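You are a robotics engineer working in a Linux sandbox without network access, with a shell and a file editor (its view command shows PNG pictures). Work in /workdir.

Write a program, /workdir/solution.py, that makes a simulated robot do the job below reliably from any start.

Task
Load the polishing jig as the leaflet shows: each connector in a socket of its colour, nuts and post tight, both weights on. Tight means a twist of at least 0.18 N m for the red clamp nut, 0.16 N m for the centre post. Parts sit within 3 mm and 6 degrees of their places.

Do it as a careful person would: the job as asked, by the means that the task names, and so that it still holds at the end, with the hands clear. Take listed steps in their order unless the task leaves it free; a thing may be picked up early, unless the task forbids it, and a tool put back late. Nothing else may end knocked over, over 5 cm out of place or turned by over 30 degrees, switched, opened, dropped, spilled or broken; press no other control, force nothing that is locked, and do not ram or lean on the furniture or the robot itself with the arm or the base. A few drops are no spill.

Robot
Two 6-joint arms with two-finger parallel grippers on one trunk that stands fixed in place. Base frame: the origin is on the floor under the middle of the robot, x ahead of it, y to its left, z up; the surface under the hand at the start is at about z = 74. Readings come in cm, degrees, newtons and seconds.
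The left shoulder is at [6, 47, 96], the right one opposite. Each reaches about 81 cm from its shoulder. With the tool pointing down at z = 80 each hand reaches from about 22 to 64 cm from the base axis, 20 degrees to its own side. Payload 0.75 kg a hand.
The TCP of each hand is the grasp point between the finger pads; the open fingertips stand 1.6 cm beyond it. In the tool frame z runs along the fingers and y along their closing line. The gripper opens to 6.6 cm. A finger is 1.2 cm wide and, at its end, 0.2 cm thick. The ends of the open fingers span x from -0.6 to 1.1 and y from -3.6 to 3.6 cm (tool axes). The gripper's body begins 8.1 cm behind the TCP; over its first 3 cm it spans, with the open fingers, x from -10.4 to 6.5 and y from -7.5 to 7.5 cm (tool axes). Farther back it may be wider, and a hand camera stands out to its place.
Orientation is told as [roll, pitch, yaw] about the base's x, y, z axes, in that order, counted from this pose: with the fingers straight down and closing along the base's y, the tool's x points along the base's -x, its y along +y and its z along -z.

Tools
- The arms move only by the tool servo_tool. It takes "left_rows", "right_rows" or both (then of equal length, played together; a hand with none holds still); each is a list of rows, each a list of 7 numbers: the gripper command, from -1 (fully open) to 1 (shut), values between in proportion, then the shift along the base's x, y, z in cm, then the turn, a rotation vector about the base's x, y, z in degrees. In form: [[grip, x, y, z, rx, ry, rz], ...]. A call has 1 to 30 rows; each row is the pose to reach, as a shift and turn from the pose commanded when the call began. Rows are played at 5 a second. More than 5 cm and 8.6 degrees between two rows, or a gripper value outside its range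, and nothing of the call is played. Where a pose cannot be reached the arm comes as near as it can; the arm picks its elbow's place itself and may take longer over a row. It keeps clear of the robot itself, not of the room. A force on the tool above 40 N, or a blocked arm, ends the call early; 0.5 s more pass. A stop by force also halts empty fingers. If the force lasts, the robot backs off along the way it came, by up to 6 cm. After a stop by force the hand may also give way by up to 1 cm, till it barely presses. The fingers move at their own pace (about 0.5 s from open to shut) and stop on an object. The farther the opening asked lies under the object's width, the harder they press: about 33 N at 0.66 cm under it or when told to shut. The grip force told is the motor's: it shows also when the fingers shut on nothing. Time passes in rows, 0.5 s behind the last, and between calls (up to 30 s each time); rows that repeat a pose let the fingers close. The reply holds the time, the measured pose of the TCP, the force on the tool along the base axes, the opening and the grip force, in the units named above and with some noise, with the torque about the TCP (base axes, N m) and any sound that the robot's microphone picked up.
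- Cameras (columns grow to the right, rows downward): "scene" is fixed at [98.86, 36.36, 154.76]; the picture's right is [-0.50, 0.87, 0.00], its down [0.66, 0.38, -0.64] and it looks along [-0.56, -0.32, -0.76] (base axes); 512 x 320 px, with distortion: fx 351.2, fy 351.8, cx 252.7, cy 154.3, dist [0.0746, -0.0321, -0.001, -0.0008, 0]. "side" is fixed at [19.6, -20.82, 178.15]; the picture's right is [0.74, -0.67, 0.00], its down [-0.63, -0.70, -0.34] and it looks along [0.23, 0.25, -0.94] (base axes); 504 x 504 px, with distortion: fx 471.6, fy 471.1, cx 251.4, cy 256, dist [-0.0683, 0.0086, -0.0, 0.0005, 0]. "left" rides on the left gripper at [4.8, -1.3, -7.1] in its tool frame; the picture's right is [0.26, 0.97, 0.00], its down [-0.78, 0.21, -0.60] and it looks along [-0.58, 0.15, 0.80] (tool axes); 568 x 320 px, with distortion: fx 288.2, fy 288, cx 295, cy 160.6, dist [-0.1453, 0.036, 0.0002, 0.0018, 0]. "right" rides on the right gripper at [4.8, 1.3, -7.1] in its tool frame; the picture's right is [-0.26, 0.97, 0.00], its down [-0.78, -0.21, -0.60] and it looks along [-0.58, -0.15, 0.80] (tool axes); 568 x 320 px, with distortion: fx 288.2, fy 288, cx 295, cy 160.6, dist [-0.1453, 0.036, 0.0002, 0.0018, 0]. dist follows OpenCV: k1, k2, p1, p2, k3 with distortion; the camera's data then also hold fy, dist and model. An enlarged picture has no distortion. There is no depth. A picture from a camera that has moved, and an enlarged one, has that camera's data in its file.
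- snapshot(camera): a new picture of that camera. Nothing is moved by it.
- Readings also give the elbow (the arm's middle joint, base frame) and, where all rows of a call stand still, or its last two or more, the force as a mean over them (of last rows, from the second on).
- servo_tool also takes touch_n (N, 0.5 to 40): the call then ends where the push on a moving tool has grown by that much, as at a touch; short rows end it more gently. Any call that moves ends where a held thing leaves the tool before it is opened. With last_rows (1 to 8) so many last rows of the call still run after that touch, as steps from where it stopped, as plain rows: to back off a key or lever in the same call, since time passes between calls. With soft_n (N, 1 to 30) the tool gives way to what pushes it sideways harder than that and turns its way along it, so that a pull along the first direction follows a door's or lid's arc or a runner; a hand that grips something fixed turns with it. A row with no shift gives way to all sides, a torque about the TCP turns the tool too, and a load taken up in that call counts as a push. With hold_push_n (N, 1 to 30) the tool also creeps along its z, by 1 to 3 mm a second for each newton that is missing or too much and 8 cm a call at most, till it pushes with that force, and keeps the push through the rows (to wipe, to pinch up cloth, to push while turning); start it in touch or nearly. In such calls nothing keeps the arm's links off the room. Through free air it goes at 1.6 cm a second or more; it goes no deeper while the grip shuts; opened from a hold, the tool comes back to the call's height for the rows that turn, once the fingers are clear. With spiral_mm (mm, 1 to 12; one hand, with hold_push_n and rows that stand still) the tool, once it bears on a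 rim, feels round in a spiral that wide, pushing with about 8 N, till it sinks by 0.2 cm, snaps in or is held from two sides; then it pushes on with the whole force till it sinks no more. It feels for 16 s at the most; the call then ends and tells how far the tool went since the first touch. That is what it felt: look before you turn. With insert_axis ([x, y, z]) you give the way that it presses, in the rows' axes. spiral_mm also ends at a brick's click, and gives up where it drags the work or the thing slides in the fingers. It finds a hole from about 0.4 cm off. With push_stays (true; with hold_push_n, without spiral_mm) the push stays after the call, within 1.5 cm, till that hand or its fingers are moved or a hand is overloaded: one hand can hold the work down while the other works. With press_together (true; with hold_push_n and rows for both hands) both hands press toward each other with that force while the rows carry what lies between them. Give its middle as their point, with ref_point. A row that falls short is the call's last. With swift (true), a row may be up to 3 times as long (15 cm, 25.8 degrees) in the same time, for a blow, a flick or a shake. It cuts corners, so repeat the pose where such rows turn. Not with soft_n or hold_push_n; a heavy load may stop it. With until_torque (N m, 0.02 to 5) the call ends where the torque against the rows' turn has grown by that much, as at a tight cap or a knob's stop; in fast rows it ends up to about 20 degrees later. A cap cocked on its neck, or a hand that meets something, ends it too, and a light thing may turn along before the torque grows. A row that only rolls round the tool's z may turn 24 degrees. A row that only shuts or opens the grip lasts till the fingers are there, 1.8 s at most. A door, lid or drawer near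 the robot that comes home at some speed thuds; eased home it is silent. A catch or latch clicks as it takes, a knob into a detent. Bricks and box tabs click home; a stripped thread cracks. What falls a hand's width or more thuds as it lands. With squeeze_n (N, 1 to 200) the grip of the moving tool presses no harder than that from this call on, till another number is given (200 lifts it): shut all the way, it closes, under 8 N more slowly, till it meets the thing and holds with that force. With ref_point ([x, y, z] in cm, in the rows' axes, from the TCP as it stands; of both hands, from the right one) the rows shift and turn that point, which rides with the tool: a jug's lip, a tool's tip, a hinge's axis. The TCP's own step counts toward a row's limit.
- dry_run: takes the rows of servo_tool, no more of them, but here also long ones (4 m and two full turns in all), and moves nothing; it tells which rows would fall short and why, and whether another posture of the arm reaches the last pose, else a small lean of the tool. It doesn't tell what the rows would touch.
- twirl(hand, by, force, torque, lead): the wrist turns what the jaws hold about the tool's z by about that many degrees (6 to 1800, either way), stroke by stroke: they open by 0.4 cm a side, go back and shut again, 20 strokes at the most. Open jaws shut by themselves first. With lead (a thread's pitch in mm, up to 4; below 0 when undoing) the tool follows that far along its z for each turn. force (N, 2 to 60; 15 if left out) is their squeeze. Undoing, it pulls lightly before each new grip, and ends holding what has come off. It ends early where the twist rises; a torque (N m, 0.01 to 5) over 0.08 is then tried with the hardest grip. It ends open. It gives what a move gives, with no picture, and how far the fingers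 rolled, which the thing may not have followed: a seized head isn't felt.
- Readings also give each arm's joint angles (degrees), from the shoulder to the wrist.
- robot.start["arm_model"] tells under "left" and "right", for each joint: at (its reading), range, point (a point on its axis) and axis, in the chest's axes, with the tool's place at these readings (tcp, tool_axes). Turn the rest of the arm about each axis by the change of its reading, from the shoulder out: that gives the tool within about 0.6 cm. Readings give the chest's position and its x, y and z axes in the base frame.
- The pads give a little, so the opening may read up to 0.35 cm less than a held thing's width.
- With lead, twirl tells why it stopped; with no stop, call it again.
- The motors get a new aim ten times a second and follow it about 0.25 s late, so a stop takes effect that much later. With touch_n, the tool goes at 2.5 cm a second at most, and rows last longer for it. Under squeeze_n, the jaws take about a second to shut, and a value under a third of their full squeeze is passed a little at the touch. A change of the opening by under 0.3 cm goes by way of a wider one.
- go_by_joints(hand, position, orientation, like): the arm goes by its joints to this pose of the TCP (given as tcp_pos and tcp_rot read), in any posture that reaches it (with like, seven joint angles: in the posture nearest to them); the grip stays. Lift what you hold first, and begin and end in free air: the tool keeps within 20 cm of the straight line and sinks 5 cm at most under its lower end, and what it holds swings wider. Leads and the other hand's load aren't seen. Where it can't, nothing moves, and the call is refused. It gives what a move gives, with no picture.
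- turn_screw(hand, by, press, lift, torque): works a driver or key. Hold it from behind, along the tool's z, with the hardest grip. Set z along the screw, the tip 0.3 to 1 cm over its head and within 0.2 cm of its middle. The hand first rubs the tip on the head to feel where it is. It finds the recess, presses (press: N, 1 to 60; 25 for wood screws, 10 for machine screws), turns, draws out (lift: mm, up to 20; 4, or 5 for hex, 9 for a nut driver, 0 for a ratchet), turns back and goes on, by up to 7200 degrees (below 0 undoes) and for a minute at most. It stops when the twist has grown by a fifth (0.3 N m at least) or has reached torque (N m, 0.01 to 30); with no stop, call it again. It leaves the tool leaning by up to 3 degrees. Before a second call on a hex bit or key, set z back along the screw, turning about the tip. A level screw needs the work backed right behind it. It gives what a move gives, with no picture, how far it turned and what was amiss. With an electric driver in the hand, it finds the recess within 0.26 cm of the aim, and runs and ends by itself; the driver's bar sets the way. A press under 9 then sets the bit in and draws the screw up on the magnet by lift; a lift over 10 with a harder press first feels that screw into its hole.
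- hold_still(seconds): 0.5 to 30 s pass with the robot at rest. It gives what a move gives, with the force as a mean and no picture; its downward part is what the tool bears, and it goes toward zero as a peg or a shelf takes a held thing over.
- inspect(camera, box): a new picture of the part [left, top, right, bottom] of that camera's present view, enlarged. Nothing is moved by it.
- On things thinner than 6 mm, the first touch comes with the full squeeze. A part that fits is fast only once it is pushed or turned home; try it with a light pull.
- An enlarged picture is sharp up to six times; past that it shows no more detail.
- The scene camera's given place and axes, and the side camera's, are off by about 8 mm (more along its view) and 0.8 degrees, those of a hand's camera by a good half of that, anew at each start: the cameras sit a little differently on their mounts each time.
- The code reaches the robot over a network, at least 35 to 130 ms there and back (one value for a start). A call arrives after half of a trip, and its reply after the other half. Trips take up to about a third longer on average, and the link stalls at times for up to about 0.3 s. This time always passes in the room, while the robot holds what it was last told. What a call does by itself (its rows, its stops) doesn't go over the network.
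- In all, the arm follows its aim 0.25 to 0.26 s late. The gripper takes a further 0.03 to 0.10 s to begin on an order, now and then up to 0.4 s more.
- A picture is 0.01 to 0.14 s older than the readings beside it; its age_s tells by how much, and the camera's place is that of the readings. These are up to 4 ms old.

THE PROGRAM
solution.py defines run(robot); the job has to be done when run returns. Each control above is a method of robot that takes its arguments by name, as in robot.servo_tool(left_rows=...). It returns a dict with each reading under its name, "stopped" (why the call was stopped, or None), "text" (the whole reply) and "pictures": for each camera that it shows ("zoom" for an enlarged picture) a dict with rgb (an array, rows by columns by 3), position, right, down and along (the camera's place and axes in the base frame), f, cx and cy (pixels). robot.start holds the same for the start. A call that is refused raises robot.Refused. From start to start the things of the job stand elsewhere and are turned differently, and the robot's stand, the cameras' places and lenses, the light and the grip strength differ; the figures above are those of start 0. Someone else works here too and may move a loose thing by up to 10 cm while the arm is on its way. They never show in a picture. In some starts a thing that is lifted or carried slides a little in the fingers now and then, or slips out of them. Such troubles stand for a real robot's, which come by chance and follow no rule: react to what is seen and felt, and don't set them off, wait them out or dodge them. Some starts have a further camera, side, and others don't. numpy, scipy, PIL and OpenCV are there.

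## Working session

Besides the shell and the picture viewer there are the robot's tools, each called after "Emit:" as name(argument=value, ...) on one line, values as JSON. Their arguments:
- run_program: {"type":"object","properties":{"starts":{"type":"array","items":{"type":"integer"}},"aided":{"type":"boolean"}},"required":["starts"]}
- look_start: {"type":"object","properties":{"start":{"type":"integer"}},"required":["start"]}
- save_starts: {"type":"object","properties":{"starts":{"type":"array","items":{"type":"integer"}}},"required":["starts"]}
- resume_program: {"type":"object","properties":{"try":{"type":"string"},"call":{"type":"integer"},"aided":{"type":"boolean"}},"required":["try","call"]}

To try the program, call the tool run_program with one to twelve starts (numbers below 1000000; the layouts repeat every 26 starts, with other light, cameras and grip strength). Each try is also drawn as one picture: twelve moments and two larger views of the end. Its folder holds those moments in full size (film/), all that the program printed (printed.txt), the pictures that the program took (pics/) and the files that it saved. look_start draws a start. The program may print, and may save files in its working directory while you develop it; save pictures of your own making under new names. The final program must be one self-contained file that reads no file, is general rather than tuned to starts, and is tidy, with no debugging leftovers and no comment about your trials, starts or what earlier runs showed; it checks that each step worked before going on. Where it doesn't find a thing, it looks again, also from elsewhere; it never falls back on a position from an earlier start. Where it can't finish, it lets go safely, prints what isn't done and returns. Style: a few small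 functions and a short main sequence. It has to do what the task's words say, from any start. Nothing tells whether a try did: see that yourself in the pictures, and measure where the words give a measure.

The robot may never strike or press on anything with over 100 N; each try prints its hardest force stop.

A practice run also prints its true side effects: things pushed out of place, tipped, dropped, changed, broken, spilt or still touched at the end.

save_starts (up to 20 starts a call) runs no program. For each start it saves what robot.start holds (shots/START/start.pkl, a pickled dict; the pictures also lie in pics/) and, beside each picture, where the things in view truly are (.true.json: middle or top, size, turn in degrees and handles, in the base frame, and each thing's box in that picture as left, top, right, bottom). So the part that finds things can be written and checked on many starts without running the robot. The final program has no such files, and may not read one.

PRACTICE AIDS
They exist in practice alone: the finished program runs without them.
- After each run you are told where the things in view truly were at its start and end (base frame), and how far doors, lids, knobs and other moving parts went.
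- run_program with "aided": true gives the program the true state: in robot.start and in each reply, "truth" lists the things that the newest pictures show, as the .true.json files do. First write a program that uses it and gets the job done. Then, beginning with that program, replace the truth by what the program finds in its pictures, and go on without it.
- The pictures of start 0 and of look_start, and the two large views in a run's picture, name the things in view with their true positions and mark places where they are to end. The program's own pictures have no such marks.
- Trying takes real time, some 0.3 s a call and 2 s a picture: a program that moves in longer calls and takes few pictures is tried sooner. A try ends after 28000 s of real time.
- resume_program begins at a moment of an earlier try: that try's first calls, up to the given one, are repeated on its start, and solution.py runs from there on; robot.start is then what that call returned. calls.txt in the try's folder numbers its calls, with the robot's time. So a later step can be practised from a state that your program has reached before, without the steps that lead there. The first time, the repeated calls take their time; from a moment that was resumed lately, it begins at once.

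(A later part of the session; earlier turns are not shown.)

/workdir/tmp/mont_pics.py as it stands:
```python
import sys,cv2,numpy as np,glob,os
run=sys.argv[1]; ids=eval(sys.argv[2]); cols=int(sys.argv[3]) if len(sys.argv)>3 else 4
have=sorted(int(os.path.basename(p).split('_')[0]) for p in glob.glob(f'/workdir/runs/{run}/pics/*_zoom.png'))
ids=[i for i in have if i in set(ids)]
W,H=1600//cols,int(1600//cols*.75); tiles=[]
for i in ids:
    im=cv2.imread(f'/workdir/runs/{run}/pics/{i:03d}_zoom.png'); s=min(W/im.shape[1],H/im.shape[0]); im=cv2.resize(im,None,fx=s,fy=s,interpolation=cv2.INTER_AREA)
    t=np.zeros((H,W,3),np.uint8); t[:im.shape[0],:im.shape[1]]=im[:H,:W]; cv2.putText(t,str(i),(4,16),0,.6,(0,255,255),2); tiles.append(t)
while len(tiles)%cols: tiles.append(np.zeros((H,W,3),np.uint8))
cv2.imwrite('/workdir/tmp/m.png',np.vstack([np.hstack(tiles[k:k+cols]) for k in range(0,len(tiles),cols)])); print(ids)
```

Emit:
run_program(starts=[149,158,159,160,161,162,163,164,165,166,167,168])

```text
start 149: the program ran to its end; ended at 2050 s after 1309 calls; force stops 0; side effects: none; picture: runs/038_start149/film.png
truly, at the start (base frame, cm): blue stub connector middle [42.3, 24.5, 76.9], turned -84.0 degrees; blue stub connector middle [46.7, 21.3, 76.9], turned -84.0 degrees; clamp bar middle [61.7, 20.5, 74.4], turned 14.0 degrees; beige stub connector middle [42.7, 20.9, 76.9], turned -84.0 degrees; beige stub connector middle [45.9, 28.5, 76.9], turned -84.0 degrees; clamp bar middle [40.3, 13.6, 74.4], turned -41.0 degrees; teal stub connector middle [42.0, 28.1, 76.9], turned -84.0 degrees; teal stub connector middle [46.3, 24.9, 76.9], turned -84.0 degrees; clamp bar middle [35.6, 1.6, 74.4], turned -143.0 degrees; ring weight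 middle [61.1, 11.6, 74.7], turned 162.0 degrees; ring weight middle [51.3, -29.1, 74.7], turned -10.0 degrees; red clamp nut middle [63.4, -4.4, 75.4], turned -129.0 degrees; red clamp nut middle [28.2, -25.1, 75.4], turned 13.0 degrees; red clamp nut middle [58.5, -30.6, 75.4], turned 112.0 degrees; centre post middle [43.8, -42.8, 79.8], turned -157.0 degrees; jig plate middle [51.0, 2.0, 77.5], turned -90.0 degrees
truly, at the end (base frame, cm): blue stub connector middle [54.8, 0.1, 78.5], turned 89.0 degrees; blue stub connector middle [54.9, 3.9, 78.5], turned -91.0 degrees; clamp bar middle [54.9, 1.9, 79.1], turned -92.0 degrees; beige stub connector middle [47.5, 4.4, 78.5], turned 29.0 degrees; beige stub connector middle [50.8, 6.3, 78.5], turned 29.0 degrees; clamp bar middle [49.2, 5.4, 79.1], turned 29.0 degrees; teal stub connector middle [50.7, -2.2, 78.5], turned -31.0 degrees; teal stub connector middle [47.4, -0.2, 78.5], turned -31.0 degrees; clamp bar middle [49.1, -1.2, 79.1], turned -31.0 degrees; ring weight middle [51.1, 2.0, 86.1], turned -139.0 degrees; ring weight middle [51.1, 2.0, 84.7], turned -59.0 degrees; red clamp nut middle [49.0, -1.3, 80.9], turned -174.0 degrees; red clamp nut middle [54.8, 1.9, 80.9], turned -87.0 degrees; red clamp nut middle [49.2, 5.3, 80.9], turned 67.0 degrees; centre post middle [51.0, 2.0, 82.0], turned 180.0 degrees; connector rack middle [43.9, 24.8, 74.7], turned -84.0 degrees
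The jig is loaded.

start 158: the program ran to its end; ended at 2414 s after 1624 calls; force stops 0; side effects: none; picture: runs/038_start158/film.png
truly, at the start (base frame, cm): blue stub connector middle [43.7, 32.4, 76.9], turned -127.0 degrees; blue stub connector middle [44.7, 27.1, 76.9], turned -127.0 degrees; clamp bar middle [59.8, 21.9, 74.4], turned -35.0 degrees; beige stub connector middle [41.5, 29.5, 76.9], turned -127.0 degrees; beige stub connector middle [49.0, 32.8, 76.9], turned -127.0 degrees; clamp bar middle [72.4, 40.2, 74.4], turned -13.0 degrees; teal stub connector middle [45.8, 35.2, 76.9], turned -127.0 degrees; teal stub connector middle [46.9, 30.0, 76.9], turned -127.0 degrees; clamp bar middle [61.2, 35.7, 74.4], turned 31.0 degrees; ring weight middle [36.5, -0.9, 74.7], turned 123.0 degrees; ring weight middle [61.1, -11.7, 74.7], turned 65.0 degrees; red clamp nut middle [33.5, -22.8, 75.4], turned 165.0 degrees; red clamp nut middle [33.8, 15.1, 75.4], turned -177.0 degrees; red clamp nut middle [53.6, -22.0, 75.4], turned 55.0 degrees; centre post middle [39.2, 17.6, 79.8], turned -62.0 degrees; jig plate middle [51.0, 7.0, 77.5], turned -90.0 degrees
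truly, at the end (base frame, cm): blue stub connector middle [54.8, 5.1, 78.5], turned -91.0 degrees; blue stub connector middle [54.9, 8.9, 78.5], turned -91.0 degrees; clamp bar middle [49.2, 10.4, 79.1], turned 29.0 degrees; beige stub connector middle [47.5, 9.4, 78.5], turned -151.0 degrees; beige stub connector middle [50.8, 11.3, 78.5], turned -151.0 degrees; clamp bar middle [49.1, 3.8, 79.1], turned -30.0 degrees; teal stub connector middle [47.4, 4.8, 78.5], turned -31.0 degrees; teal stub connector middle [50.7, 2.8, 78.5], turned -31.0 degrees; clamp bar middle [54.9, 7.0, 79.1], turned -90.0 degrees; ring weight middle [51.0, 6.9, 84.7], turned 107.0 degrees; ring weight middle [51.0, 7.1, 86.1], turned 66.0 degrees; red clamp nut middle [49.0, 3.7, 80.9], turned -61.0 degrees; red clamp nut middle [54.8, 6.9, 80.9], turned 68.0 degrees; red clamp nut middle [49.2, 10.3, 80.9], turned 11.0 degrees; centre post middle [51.0, 7.0, 82.0], turned 25.0 degrees; connector rack middle [44.9, 31.2, 74.7], turned -127.0 degrees
Trouble with a blue connector: it would not go on.
Trouble with the bar on the teal connectors: the part is not where it was.
The jig is loaded.

start 159: the program ran to its end; ended at 2142 s after 1446 calls; force stops 0; side effects: none; picture: runs/038_start159/film.png
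truly, at the start (base frame, cm): blue stub connector middle [41.8, 20.0, 76.9], turned -77.0 degrees; blue stub connector middle [46.5, 17.4, 76.9], turned -77.0 degrees; clamp bar middle [65.0, 38.8, 74.4], turned -33.0 degrees; beige stub connector middle [42.6, 16.5, 76.9], turned -77.0 degrees; beige stub connector middle [44.9, 24.4, 76.9], turned -77.0 degrees; clamp bar middle [69.1, 27.1, 74.4], turned -9.0 degrees; teal stub connector middle [41.0, 23.5, 76.9], turned -77.0 degrees; teal stub connector middle [45.7, 20.9, 76.9], turned -77.0 degrees; clamp bar middle [38.7, 31.8, 74.4], turned -169.0 degrees; ring weight middle [67.1, -34.6, 74.7], turned 143.0 degrees; ring weight middle [47.6, -39.6, 74.7], turned 2.0 degrees; red clamp nut middle [41.8, 4.8, 75.4], turned -64.0 degrees; red clamp nut middle [57.1, -9.8, 75.4], turned -64.0 degrees; red clamp nut middle [62.5, -9.1, 75.4], turned -78.0 degrees; centre post middle [55.1, -43.9, 79.8], turned -111.0 degrees; nut board middle [49.5, -21.5, 74.6], turned -90.0 degrees
truly, at the end (base frame, cm): blue stub connector middle [59.8, 0.1, 78.5], turned -91.0 degrees; blue stub connector middle [59.9, 3.8, 78.5], turned -90.0 degrees; clamp bar middle [54.2, 5.3, 79.1], turned -152.0 degrees; beige stub connector middle [55.9, 6.2, 78.5], turned -151.0 degrees; beige stub connector middle [52.5, 4.4, 78.5], turned 29.0 degrees; clamp bar middle [54.1, -1.2, 79.1], turned -31.0 degrees; teal stub connector middle [55.7, -2.2, 78.5], turned -31.0 degrees; teal stub connector middle [52.4, -0.2, 78.5], turned -31.0 degrees; clamp bar middle [59.9, 1.9, 79.1], turned -91.0 degrees; ring weight middle [56.0, 2.1, 86.1], turned 127.0 degrees; ring weight middle [56.1, 2.0, 84.7], turned -25.0 degrees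; red clamp nut middle [59.8, 1.9, 80.9], turned -116.0 degrees; red clamp nut middle [54.2, 5.3, 80.9], turned -107.0 degrees; red clamp nut middle [54.0, -1.3, 80.9], turned -94.0 degrees; centre post middle [56.0, 2.0, 82.0], turned -116.0 degrees; connector rack middle [44.0, 20.2, 74.7], turned -76.0 degrees
The jig is loaded.

start 160: the program ran to its end; ended at 2397 s after 1398 calls; force stops 0; side effects: none; picture: runs/038_start160/film.png
truly, at the start (base frame, cm): blue stub connector middle [49.1, 13.4, 76.9], turned -103.0 degrees; blue stub connector middle [52.1, 8.9, 76.9], turned -103.0 degrees; clamp bar middle [34.5, 11.4, 74.4], turned -7.0 degrees; beige stub connector middle [48.3, 9.9, 76.9], turned -103.0 degrees; beige stub connector middle [53.8, 16.0, 76.9], turned -103.0 degrees; clamp bar middle [32.3, 4.9, 74.4], turned 34.0 degrees; teal stub connector middle [49.9, 16.9, 76.9], turned -103.0 degrees; teal stub connector middle [53.0, 12.4, 76.9], turned -103.0 degrees; clamp bar middle [35.9, -5.2, 74.4], turned 10.0 degrees; ring weight middle [36.3, -20.0, 74.7], turned -43.0 degrees; ring weight middle [68.3, -37.0, 74.7], turned -120.0 degrees; red clamp nut middle [38.2, 4.6, 75.4], turned 99.0 degrees; red clamp nut middle [52.3, -42.6, 75.4], turned -64.0 degrees; red clamp nut middle [36.5, -27.8, 75.4], turned -67.0 degrees; centre post middle [60.2, -19.5, 79.8], turned -50.0 degrees; connector rack middle [51.0, 12.9, 74.7], turned -103.0 degrees
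truly, at the end (base frame, cm): blue stub connector middle [54.8, -6.1, 78.5], turned -90.0 degrees; blue stub connector middle [54.8, -9.9, 78.5], turned -89.0 degrees; clamp bar middle [34.5, 11.4, 74.4], turned -7.0 degrees; beige stub connector middle [48.3, 9.9, 76.9], turned -103.0 degrees; beige stub connector middle [53.8, 16.0, 76.9], turned -103.0 degrees; clamp bar middle [32.3, 4.9, 74.4], turned 34.0 degrees; teal stub connector middle [50.0, 16.9, 76.9], turned -103.0 degrees; teal stub connector middle [53.0, 12.5, 76.9], turned -103.0 degrees; clamp bar middle [35.9, -5.2, 74.4], turned 10.0 degrees; ring weight middle [36.3, -20.0, 74.7], turned -43.0 degrees; ring weight middle [68.3, -37.0, 74.7], turned -120.0 degrees; red clamp nut middle [38.2, 4.6, 75.4], turned 99.0 degrees; red clamp nut middle [52.3, -42.6, 75.4], turned -64.0 degrees; red clamp nut middle [36.5, -27.8, 75.4], turned -67.0 degrees; centre post middle [60.2, -19.5, 79.8], turned -50.0 degrees; nut board middle [44.5, -31.5, 74.6], turned -90.0 degrees
Trouble with a blue connector: it does not sit right.
Trouble with a blue connector: no such part was found.
Trouble with a blue connector: no such part was found.
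Trouble with a blue connector: no such part was found.
Trouble with a blue connector: no such part was found.
Trouble with a blue connector: no such part was found.
Stopped: no such part was found. Not done: a blue connector, a beige connector, a beige connector, a teal connector, a teal connector, the bar on the blue connectors, the bar on the beige connectors, the bar on the teal connectors, the nut at the blue connectors, the nut at the beige connectors, the nut at the teal connectors, the centre post, the lower weight, the upper weight.

start 161: the program ran to its end; ended at 2111 s after 1391 calls; force stops 0; side effects: none; picture: runs/038_start161/film.png
truly, at the start (base frame, cm): blue stub connector middle [48.8, 28.3, 76.9], turned -84.0 degrees; blue stub connector middle [53.1, 25.2, 76.9], turned -84.0 degrees; clamp bar middle [51.1, 16.1, 74.4], turned -73.0 degrees; beige stub connector middle [49.2, 24.8, 76.9], turned -84.0 degrees; beige stub connector middle [52.4, 32.3, 76.9], turned -84.0 degrees; clamp bar middle [42.0, 16.4, 74.4], turned -17.0 degrees; teal stub connector middle [48.4, 31.9, 76.9], turned -84.0 degrees; teal stub connector middle [52.8, 28.8, 76.9], turned -84.0 degrees; clamp bar middle [63.4, -7.5, 74.4], turned 77.0 degrees; ring weight middle [62.4, -29.8, 74.7], turned -124.0 degrees; ring weight middle [51.7, -34.1, 74.7], turned -160.0 degrees; red clamp nut middle [38.2, -28.2, 75.4], turned 120.0 degrees; red clamp nut middle [63.0, -40.3, 75.4], turned 129.0 degrees; red clamp nut middle [73.2, -21.1, 75.4], turned -167.0 degrees; centre post middle [37.4, 0.7, 79.8], turned 112.0 degrees; jig plate middle [51.0, 2.0, 77.5], turned -90.0 degrees
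truly, at the end (base frame, cm): blue stub connector middle [54.8, 0.1, 78.5], turned -91.0 degrees; blue stub connector middle [54.9, 3.8, 78.5], turned -91.0 degrees; clamp bar middle [54.9, 1.9, 79.1], turned -91.0 degrees; beige stub connector middle [50.8, 6.2, 78.5], turned 29.0 degrees; beige stub connector middle [47.5, 4.4, 78.5], turned -151.0 degrees; clamp bar middle [49.2, 5.3, 79.1], turned 29.0 degrees; teal stub connector middle [47.4, -0.3, 78.5], turned -32.0 degrees; teal stub connector middle [50.6, -2.2, 78.5], turned -31.0 degrees; clamp bar middle [49.0, -1.2, 79.1], turned 149.0 degrees; ring weight middle [51.0, 2.0, 86.1], turned -125.0 degrees; ring weight middle [51.0, 2.1, 84.7], turned 168.0 degrees; red clamp nut middle [49.2, 5.3, 80.9], turned -128.0 degrees; red clamp nut middle [54.8, 1.9, 80.9], turned 118.0 degrees; red clamp nut middle [49.0, -1.3, 80.9], turned -117.0 degrees; centre post middle [51.0, 2.0, 82.0], turned 98.0 degrees; connector rack middle [50.7, 28.5, 74.7], turned -84.0 degrees
Trouble with the nut at the beige connectors: the part is not where it was.
The jig is loaded.

start 162: the program ran to its end; ended at 2002 s after 1280 calls; force stops 0; side effects: none; picture: runs/038_start162/film.png
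truly, at the start (base frame, cm): blue stub connector middle [56.7, 18.2, 76.9], turned -117.0 degrees; blue stub connector middle [58.6, 13.2, 76.9], turned -117.0 degrees; clamp bar middle [48.3, 26.8, 74.4], turned 102.0 degrees; beige stub connector middle [55.1, 15.0, 76.9], turned -117.0 degrees; beige stub connector middle [61.9, 19.6, 76.9], turned -117.0 degrees; clamp bar middle [36.0, 9.2, 74.4], turned -12.0 degrees; teal stub connector middle [58.4, 21.4, 76.9], turned -117.0 degrees; teal stub connector middle [60.3, 16.4, 76.9], turned -117.0 degrees; clamp bar middle [54.2, -28.2, 74.4], turned -86.0 degrees; ring weight middle [26.1, -28.5, 74.7], turned 90.0 degrees; ring weight middle [42.4, -45.8, 74.7], turned -126.0 degrees; red clamp nut middle [32.4, -7.0, 75.4], turned -62.0 degrees; red clamp nut middle [38.8, -18.5, 75.4], turned -78.0 degrees; red clamp nut middle [61.0, -26.2, 75.4], turned 118.0 degrees; centre post middle [61.3, -16.0, 79.8], turned 38.0 degrees; nut board middle [44.5, -26.5, 74.6], turned -90.0 degrees
truly, at the end (base frame, cm): blue stub connector middle [54.8, -4.9, 78.5], turned -91.0 degrees; blue stub connector middle [54.8, -1.2, 78.5], turned -91.0 degrees; clamp bar middle [49.0, -6.3, 79.1], turned 149.0 degrees; beige stub connector middle [47.5, -0.6, 78.5], turned -150.0 degrees; beige stub connector middle [50.8, 1.2, 78.5], turned -151.0 degrees; clamp bar middle [49.2, 0.3, 79.1], turned 30.0 degrees; teal stub connector middle [47.4, -5.3, 78.5], turned 149.0 degrees; teal stub connector middle [50.6, -7.2, 78.5], turned 149.0 degrees; clamp bar middle [54.9, -3.1, 79.1], turned -89.0 degrees; ring weight middle [51.1, -2.9, 86.1], turned -16.0 degrees; ring weight middle [51.1, -3.0, 84.7], turned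 171.0 degrees; red clamp nut middle [49.2, 0.3, 80.9], turned -145.0 degrees; red clamp nut middle [54.8, -3.1, 80.9], turned -156.0 degrees; red clamp nut middle [49.0, -6.3, 80.9], turned 53.0 degrees; centre post middle [51.0, -3.0, 82.0], turned 84.0 degrees; nut board middle [44.5, -26.5, 74.6], turned -90.0 degrees
The jig is loaded.

start 163: the program ran to its end; ended at 2091 s after 1348 calls; force stops 0; side effects: none; picture: runs/038_start163/film.png
truly, at the start (base frame, cm): blue stub connector middle [45.9, 24.6, 76.9], turned -70.0 degrees; blue stub connector middle [50.9, 22.5, 76.9], turned -70.0 degrees; clamp bar middle [66.5, 26.7, 74.4], turned -176.0 degrees; beige stub connector middle [47.2, 21.2, 76.9], turned -70.0 degrees; beige stub connector middle [48.5, 29.3, 76.9], turned -70.0 degrees; clamp bar middle [65.2, 10.1, 74.4], turned -16.0 degrees; teal stub connector middle [44.7, 28.0, 76.9], turned -70.0 degrees; teal stub connector middle [49.7, 25.9, 76.9], turned -70.0 degrees; clamp bar middle [40.2, 1.1, 74.4], turned -73.0 degrees; ring weight middle [61.0, -12.8, 74.7], turned -147.0 degrees; ring weight middle [55.3, -23.9, 74.7], turned -88.0 degrees; red clamp nut middle [48.4, -26.4, 75.4], turned 167.0 degrees; red clamp nut middle [33.5, -27.3, 76.0], turned 180.0 degrees; red clamp nut middle [33.4, -9.1, 75.4], turned -170.0 degrees; centre post middle [58.4, -34.5, 79.8], turned -146.0 degrees; nut board middle [35.1, -21.7, 74.6], turned -117.0 degrees
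truly, at the end (base frame, cm): blue stub connector middle [54.8, 0.1, 78.5], turned -91.0 degrees; blue stub connector middle [54.8, 3.8, 78.5], turned -91.0 degrees; clamp bar middle [54.8, 2.0, 79.1], turned 90.0 degrees; beige stub connector middle [47.5, 4.4, 78.5], turned 29.0 degrees; beige stub connector middle [50.8, 6.3, 78.5], turned 29.0 degrees; clamp bar middle [49.0, -1.2, 79.1], turned -29.0 degrees; teal stub connector middle [50.7, -2.2, 78.5], turned 149.0 degrees; teal stub connector middle [47.4, -0.3, 78.5], turned -31.0 degrees; clamp bar middle [49.2, 5.4, 79.1], turned 29.0 degrees; ring weight middle [51.1, 2.1, 86.1], turned -135.0 degrees; ring weight middle [51.0, 2.1, 84.7], turned -125.0 degrees; red clamp nut middle [49.0, -1.3, 80.9], turned -147.0 degrees; red clamp nut middle [49.2, 5.3, 80.9], turned 98.0 degrees; red clamp nut middle [54.8, 1.9, 80.9], turned -154.0 degrees; centre post middle [51.0, 2.0, 82.0], turned -76.0 degrees; connector rack middle [47.6, 25.2, 74.7], turned -70.0 degrees
Trouble with the lower weight: the arm was stopped in row 13 (right hand): the held thing left the tool; the commanded pose is now the measured one.
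The jig is loaded.

start 164: the program ran to its end; ended at 2127 s after 1358 calls; force stops 0; side effects: none; picture: runs/038_start164/film.png
truly, at the start (base frame, cm): blue stub connector middle [56.0, 25.2, 76.9], turned -91.0 degrees; blue stub connector middle [59.9, 21.5, 76.9], turned -91.0 degrees; clamp bar middle [41.0, 26.4, 74.4], turned -115.0 degrees; beige stub connector middle [55.9, 21.6, 76.9], turned -91.0 degrees; beige stub connector middle [60.1, 28.7, 76.9], turned -91.0 degrees; clamp bar middle [37.7, 40.7, 74.4], turned 69.0 degrees; teal stub connector middle [56.1, 28.8, 76.9], turned -91.0 degrees; teal stub connector middle [60.0, 25.1, 76.9], turned -91.0 degrees; clamp bar middle [62.1, 12.5, 74.4], turned 4.0 degrees; ring weight middle [61.9, -13.0, 74.7], turned 92.0 degrees; ring weight middle [68.1, -28.4, 74.7], turned 112.0 degrees; red clamp nut middle [54.0, -29.0, 75.4], turned 154.0 degrees; red clamp nut middle [34.5, -27.0, 75.4], turned -97.0 degrees; red clamp nut middle [50.6, -39.3, 75.4], turned 70.0 degrees; centre post middle [37.1, -11.9, 79.8], turned 75.0 degrees; connector rack middle [58.0, 25.2, 74.7], turned -91.0 degrees
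truly, at the end (base frame, cm): blue stub connector middle [54.8, 0.1, 78.5], turned -91.0 degrees; blue stub connector middle [54.8, 3.8, 78.5], turned -91.0 degrees; clamp bar middle [54.8, 2.0, 79.1], turned 90.0 degrees; beige stub connector middle [50.9, 6.2, 78.5], turned 29.0 degrees; beige stub connector middle [47.5, 4.4, 78.5], turned -151.0 degrees; clamp bar middle [49.2, 5.2, 79.1], turned -151.0 degrees; teal stub connector middle [47.4, -0.2, 78.5], turned -31.0 degrees; teal stub connector middle [50.7, -2.2, 78.5], turned -31.0 degrees; clamp bar middle [49.0, -1.2, 79.1], turned -30.0 degrees; ring weight middle [51.1, 2.0, 86.1], turned 70.0 degrees; ring weight middle [51.0, 2.0, 84.7], turned 157.0 degrees; red clamp nut middle [54.8, 1.9, 80.9], turned 123.0 degrees; red clamp nut middle [49.2, 5.3, 80.9], turned -177.0 degrees; red clamp nut middle [49.0, -1.3, 80.9], turned 162.0 degrees; centre post middle [51.0, 2.0, 82.0], turned 149.0 degrees; connector rack middle [57.9, 25.2, 74.7], turned -91.0 degrees
Trouble with the nut at the blue connectors: the part is not where it was.
The jig is loaded.

start 165: the program ran to its end; ended at 1938 s after 1301 calls; force stops 0; side effects: none; picture: runs/038_start165/film.png
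truly, at the start (base frame, cm): blue stub connector middle [38.5, 16.1, 76.9], turned -114.0 degrees; blue stub connector middle [40.7, 11.2, 76.9], turned -114.0 degrees; clamp bar middle [54.7, 26.4, 74.4], turned -135.0 degrees; beige stub connector middle [37.1, 12.8, 76.9], turned -114.0 degrees; beige stub connector middle [43.6, 17.8, 76.9], turned -114.0 degrees; clamp bar middle [35.4, -8.9, 74.4], turned -21.0 degrees; teal stub connector middle [39.9, 19.4, 76.9], turned -114.0 degrees; teal stub connector middle [42.2, 14.5, 76.9], turned -114.0 degrees; clamp bar middle [64.5, 19.0, 74.4], turned -82.0 degrees; ring weight middle [57.9, -37.2, 74.7], turned -90.0 degrees; ring weight middle [64.9, -46.3, 74.7], turned -149.0 degrees; red clamp nut middle [59.8, -24.4, 75.4], turned -173.0 degrees; red clamp nut middle [59.0, 6.4, 75.4], turned -162.0 degrees; red clamp nut middle [57.7, -49.6, 75.4], turned -99.0 degrees; centre post middle [63.9, -8.7, 79.8], turned 58.0 degrees; jig plate middle [51.0, -8.0, 77.5], turned -90.0 degrees
truly, at the end (base frame, cm): blue stub connector middle [54.8, -6.2, 78.5], turned -91.0 degrees; blue stub connector middle [54.7, -9.9, 78.5], turned -91.0 degrees; clamp bar middle [49.2, -4.7, 79.1], turned -150.0 degrees; beige stub connector middle [50.8, -3.8, 78.5], turned -151.0 degrees; beige stub connector middle [47.5, -5.6, 78.5], turned -151.0 degrees; clamp bar middle [54.7, -8.0, 79.1], turned 91.0 degrees; teal stub connector middle [47.4, -10.2, 78.5], turned -31.0 degrees; teal stub connector middle [50.7, -12.2, 78.5], turned 149.0 degrees; clamp bar middle [49.1, -11.2, 79.1], turned -32.0 degrees; ring weight middle [51.0, -7.9, 84.7], turned -89.0 degrees; ring weight middle [51.1, -7.9, 86.1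], turned -101.0 degrees; red clamp nut middle [49.2, -4.7, 80.9], turned 153.0 degrees; red clamp nut middle [49.0, -11.3, 80.9], turned -168.0 degrees; red clamp nut middle [54.8, -8.1, 80.9], turned -117.0 degrees; centre post middle [51.0, -8.0, 82.0], turned 118.0 degrees; nut board middle [44.5, -31.5, 74.6], turned -90.0 degrees
The jig is loaded.

start 166: the program ran to its end; ended at 2184 s after 1361 calls; force stops 0; side effects: none; picture: runs/038_start166/film.png
truly, at the start (base frame, cm): blue stub connector middle [43.2, 28.4, 76.9], turned -113.0 degrees; blue stub connector middle [45.4, 23.5, 76.9], turned -113.0 degrees; clamp bar middle [56.8, 16.1, 74.4], turned 34.0 degrees; beige stub connector middle [41.8, 25.1, 76.9], turned -113.0 degrees; beige stub connector middle [48.2, 30.2, 76.9], turned -113.0 degrees; clamp bar middle [62.9, 23.4, 74.4], turned 131.0 degrees; teal stub connector middle [44.5, 31.7, 76.9], turned -113.0 degrees; teal stub connector middle [46.8, 26.8, 76.9], turned -113.0 degrees; clamp bar middle [60.7, -16.7, 74.4], turned 47.0 degrees; ring weight middle [61.8, -4.8, 74.7], turned 50.0 degrees; ring weight middle [56.2, -29.2, 74.7], turned -96.0 degrees; red clamp nut middle [29.4, -10.1, 75.4], turned -6.0 degrees; red clamp nut middle [43.1, -29.0, 76.0], turned 35.0 degrees; red clamp nut middle [50.0, -25.6, 75.4], turned 36.0 degrees; centre post middle [30.8, -27.8, 79.8], turned -110.0 degrees; connector rack middle [45.0, 27.6, 74.7], turned -113.0 degrees
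truly, at the end (base frame, cm): blue stub connector middle [54.8, 0.0, 78.5], turned -91.0 degrees; blue stub connector middle [54.8, 3.8, 78.5], turned -91.0 degrees; clamp bar middle [49.0, -1.2, 79.1], turned -30.0 degrees; beige stub connector middle [50.8, 6.2, 78.5], turned -151.0 degrees; beige stub connector middle [47.5, 4.5, 78.5], turned -151.0 degrees; clamp bar middle [54.8, 2.0, 79.1], turned 89.0 degrees; teal stub connector middle [50.7, -2.2, 78.5], turned 149.0 degrees; teal stub connector middle [47.4, -0.3, 78.5], turned 149.0 degrees; clamp bar middle [49.2, 5.4, 79.1], turned 28.0 degrees; ring weight middle [51.0, 2.0, 84.7], turned 79.0 degrees; ring weight middle [51.0, 2.1, 86.1], turned -127.0 degrees; red clamp nut middle [54.8, 1.9, 80.9], turned 28.0 degrees; red clamp nut middle [49.2, 5.3, 80.9], turned -22.0 degrees; red clamp nut middle [49.0, -1.3, 80.9], turned 2.0 degrees; centre post middle [51.0, 2.0, 82.0], turned -158.0 degrees; nut board middle [41.6, -21.8, 74.6], turned -92.0 degrees
Trouble with the nut at the teal connectors: the part is not where it was.
The jig is loaded.

start 167: the program ran to its end; ended at 2142 s after 1343 calls; force stops 0; side effects: none; picture: runs/038_start167/film.png
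truly, at the start (base frame, cm): blue stub connector middle [47.1, 13.7, 76.9], turned -104.0 degrees; blue stub connector middle [50.1, 9.2, 76.9], turned -104.0 degrees; clamp bar middle [67.2, 21.4, 74.4], turned 74.0 degrees; beige stub connector middle [46.2, 10.2, 76.9], turned -104.0 degrees; beige stub connector middle [51.8, 16.2, 76.9], turned -104.0 degrees; clamp bar middle [31.9, 12.4, 74.4], turned -12.0 degrees; teal stub connector middle [47.9, 17.2, 76.9], turned -104.0 degrees; teal stub connector middle [51.0, 12.7, 76.9], turned -104.0 degrees; clamp bar middle [60.9, -21.3, 74.4], turned 156.0 degrees; ring weight middle [52.8, -38.4, 74.7], turned 160.0 degrees; ring weight middle [70.0, -50.2, 74.7], turned 148.0 degrees; red clamp nut middle [62.3, 3.9, 75.4], turned -12.0 degrees; red clamp nut middle [62.0, -29.6, 75.4], turned -66.0 degrees; red clamp nut middle [61.2, -1.3, 75.4], turned 156.0 degrees; centre post middle [58.5, 8.8, 79.8], turned 171.0 degrees; laser module middle [45.5, 79.5, 74.8], turned -90.0 degrees
truly, at the end (base frame, cm): blue stub connector middle [54.8, -6.2, 78.5], turned -91.0 degrees; blue stub connector middle [54.8, -9.9, 78.5], turned -91.0 degrees; clamp bar middle [49.0, -11.3, 79.1], turned 148.0 degrees; beige stub connector middle [50.8, -3.7, 78.5], turned -151.0 degrees; beige stub connector middle [47.5, -5.6, 78.5], turned -151.0 degrees; clamp bar middle [49.2, -4.6, 79.1], turned 29.0 degrees; teal stub connector middle [47.4, -10.3, 78.5], turned -31.0 degrees; teal stub connector middle [50.6, -12.2, 78.5], turned 149.0 degrees; clamp bar middle [54.9, -8.1, 79.1], turned -91.0 degrees; ring weight middle [51.0, -7.9, 84.7], turned 140.0 degrees; ring weight middle [51.1, -8.0, 86.1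], turned -136.0 degrees; red clamp nut middle [49.0, -11.3, 80.9], turned -65.0 degrees; red clamp nut middle [49.2, -4.7, 80.9], turned -36.0 degrees; red clamp nut middle [54.8, -8.1, 80.9], turned 137.0 degrees; centre post middle [51.0, -8.0, 82.0], turned 69.0 degrees; nut board middle [44.5, -31.5, 74.6], turned -90.0 degrees
Trouble with the bar on the beige connectors: the part is not where it was.
The jig is loaded.

start 168: the program ran to its end; ended at 2036 s after 1323 calls; force stops 0; side effects: none; picture: runs/038_start168/film.png
truly, at the start (base frame, cm): blue stub connector middle [47.3, 24.6, 76.9], turned -75.0 degrees; blue stub connector middle [52.1, 22.1, 76.9], turned -75.0 degrees; clamp bar middle [55.8, 49.6, 74.4], turned 30.0 degrees; beige stub connector middle [48.2, 21.1, 76.9], turned -75.0 degrees; beige stub connector middle [50.2, 29.1, 76.9], turned -75.0 degrees; clamp bar middle [51.2, 40.6, 74.4], turned -137.0 degrees; teal stub connector middle [46.3, 28.0, 76.9], turned -75.0 degrees; teal stub connector middle [51.1, 25.6, 76.9], turned -75.0 degrees; clamp bar middle [71.2, 34.1, 74.4], turned -60.0 degrees; ring weight middle [57.6, -18.6, 74.7], turned -39.0 degrees; ring weight middle [35.6, 1.4, 74.7], turned -119.0 degrees; red clamp nut middle [69.1, 13.9, 75.4], turned 95.0 degrees; red clamp nut middle [42.1, 11.0, 75.4], turned 6.0 degrees; red clamp nut middle [35.2, -25.5, 75.4], turned 61.0 degrees; centre post middle [68.8, -27.8, 79.8], turned 167.0 degrees; nut board middle [49.5, -16.5, 74.6], turned -90.0 degrees
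truly, at the end (base frame, cm): blue stub connector middle [59.8, 5.1, 78.5], turned -91.0 degrees; blue stub connector middle [59.8, 8.8, 78.5], turned -91.0 degrees; clamp bar middle [59.8, 7.0, 79.1], turned 90.0 degrees; beige stub connector middle [52.5, 9.4, 78.5], turned 29.0 degrees; beige stub connector middle [55.8, 11.3, 78.5], turned 29.0 degrees; clamp bar middle [54.2, 10.2, 79.1], turned -151.0 degrees; teal stub connector middle [52.4, 4.7, 78.5], turned -31.0 degrees; teal stub connector middle [55.7, 2.8, 78.5], turned -31.0 degrees; clamp bar middle [54.0, 3.8, 79.1], turned -30.0 degrees; ring weight middle [56.0, 7.1, 86.1], turned -68.0 degrees; ring weight middle [56.1, 6.9, 84.7], turned -50.0 degrees; red clamp nut middle [54.2, 10.3, 80.9], turned 131.0 degrees; red clamp nut middle [59.8, 6.9, 80.9], turned -46.0 degrees; red clamp nut middle [54.0, 3.7, 80.9], turned -20.0 degrees; centre post middle [56.0, 7.0, 82.0], turned -44.0 degrees; connector rack middle [49.3, 25.0, 74.7], turned -76.0 degrees
The jig is loaded.
```

```bash
cd /workdir; ls runs/038_start160/pics/*_zoom.png | sed 's/.*\///;s/_zoom.png//' | sort -n | head -150 | tr '\n' ' '; python3 tmp/mont_pics.py 038_start160 'range(125,235)' 6
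```

```text
006 007 008 009 011 014 016 019 021 028 029 030 031 033 036 040 043 047 051 055 056 061 062 067 068 070 071 072 075 079 080 081 082 083 084 086 090 094 098 100 101 106 109 110 111 115 117 119 123 125 127 132 135 137 139 142 144 151 152 154 159 160 163 165 166 168 176 177 186 187 188 193 194 197 207 208 211 213 214 215 220 221 223 224 232 233 245 246 247 249 250 251 254 255 256 258 259 260 267 268 269 271 272 273 277 278 279 282 285 286 287 291 293 294 295 299 300 301 303 307 308 309 312 315 316 317 321 323 324 325 327 328 329 330 331 332 335 336 337 339 340 341 345 346 347 350 351 352 355 356 [125, 127, 132, 135, 137, 139, 142, 144, 151, 152, 154, 159, 160, 163, 165, 166, 168, 176, 177, 186, 187, 188, 193, 194, 197, 207, 208, 211, 213, 214, 215, 220, 221, 223, 224, 232, 233]
```

View /workdir/tmp/m.png

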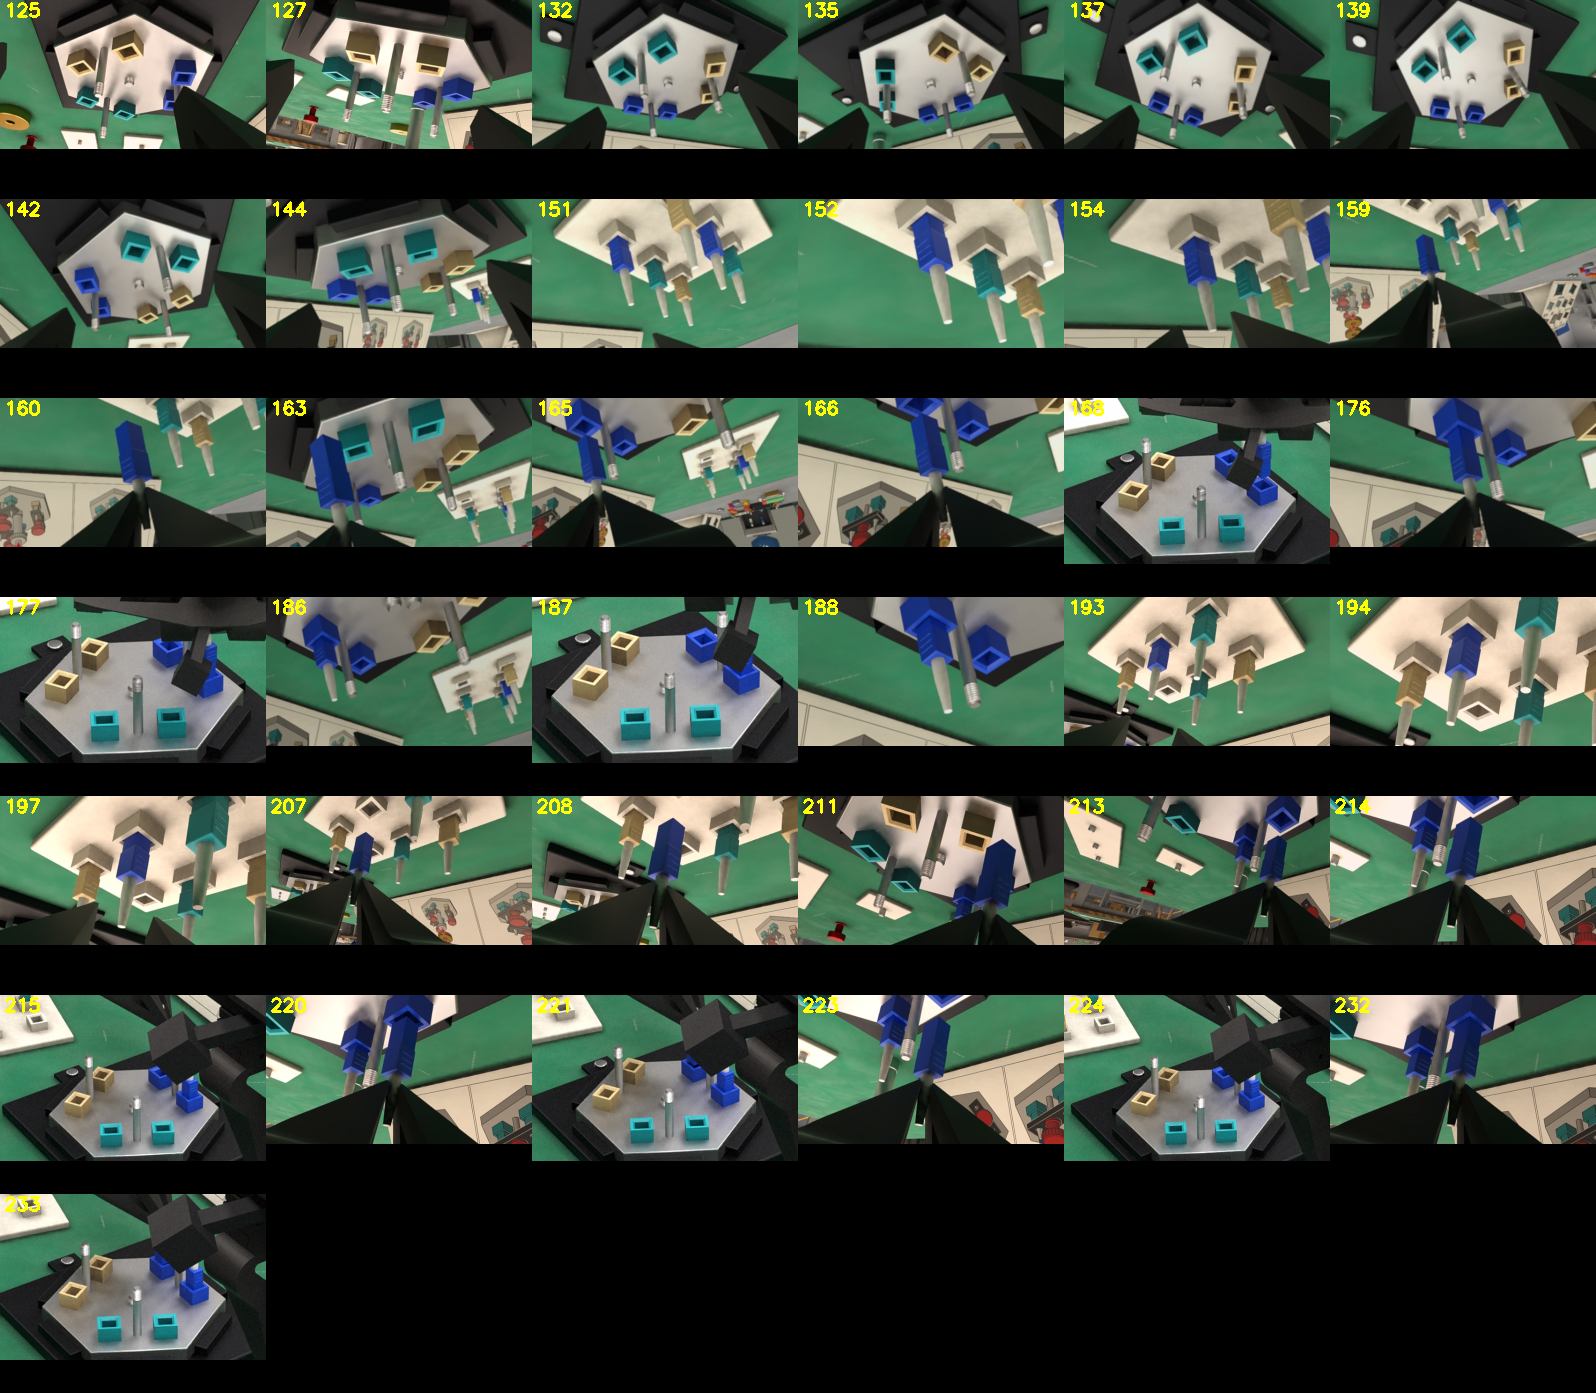

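```bash
cd /workdir; python3 tmp/mont_pics.py 038_start160 'range(240,270)' 4; sed -n 225,265p runs/038_start160/calls.txt | tr '\n' ';'
```

```text
[245, 246, 247, 249, 250, 251, 254, 255, 256, 258, 259, 260, 267, 268, 269]
225 382.7 s servo_tool;226 383.5 s go_by_joints;227 384.4 s go_by_joints;228 385.6 s servo_tool;229 389.2 s servo_tool;230 389.3 s inspect;231 389.5 s inspect;232 389.8 s inspect;233 393.8 s servo_tool;234 393.9 s inspect;235 394.1 s inspect;236 394.3 s inspect;237 399.9 s servo_tool;238 403.3 s servo_tool;239 403.4 s inspect;240 403.6 s inspect;241 403.9 s inspect;242 409.0 s servo_tool;243 411.2 s servo_tool;244 411.4 s inspect;245 417.5 s servo_tool;246 420.1 s servo_tool;247 420.2 s inspect;248 420.4 s inspect;249 420.8 s inspect;250 426.5 s servo_tool;251 430.1 s servo_tool;252 430.2 s inspect;253 433.2 s servo_tool;254 433.3 s inspect;255 433.5 s inspect;256 433.8 s inspect;257 438.9 s servo_tool;258 440.2 s servo_tool;259 443.8 s servo_tool;260 443.9 s inspect;261 444.1 s inspect;262 444.4 s inspect;263 448.2 s servo_tool;264 448.3 s inspect;265 454.1 s servo_tool;
```

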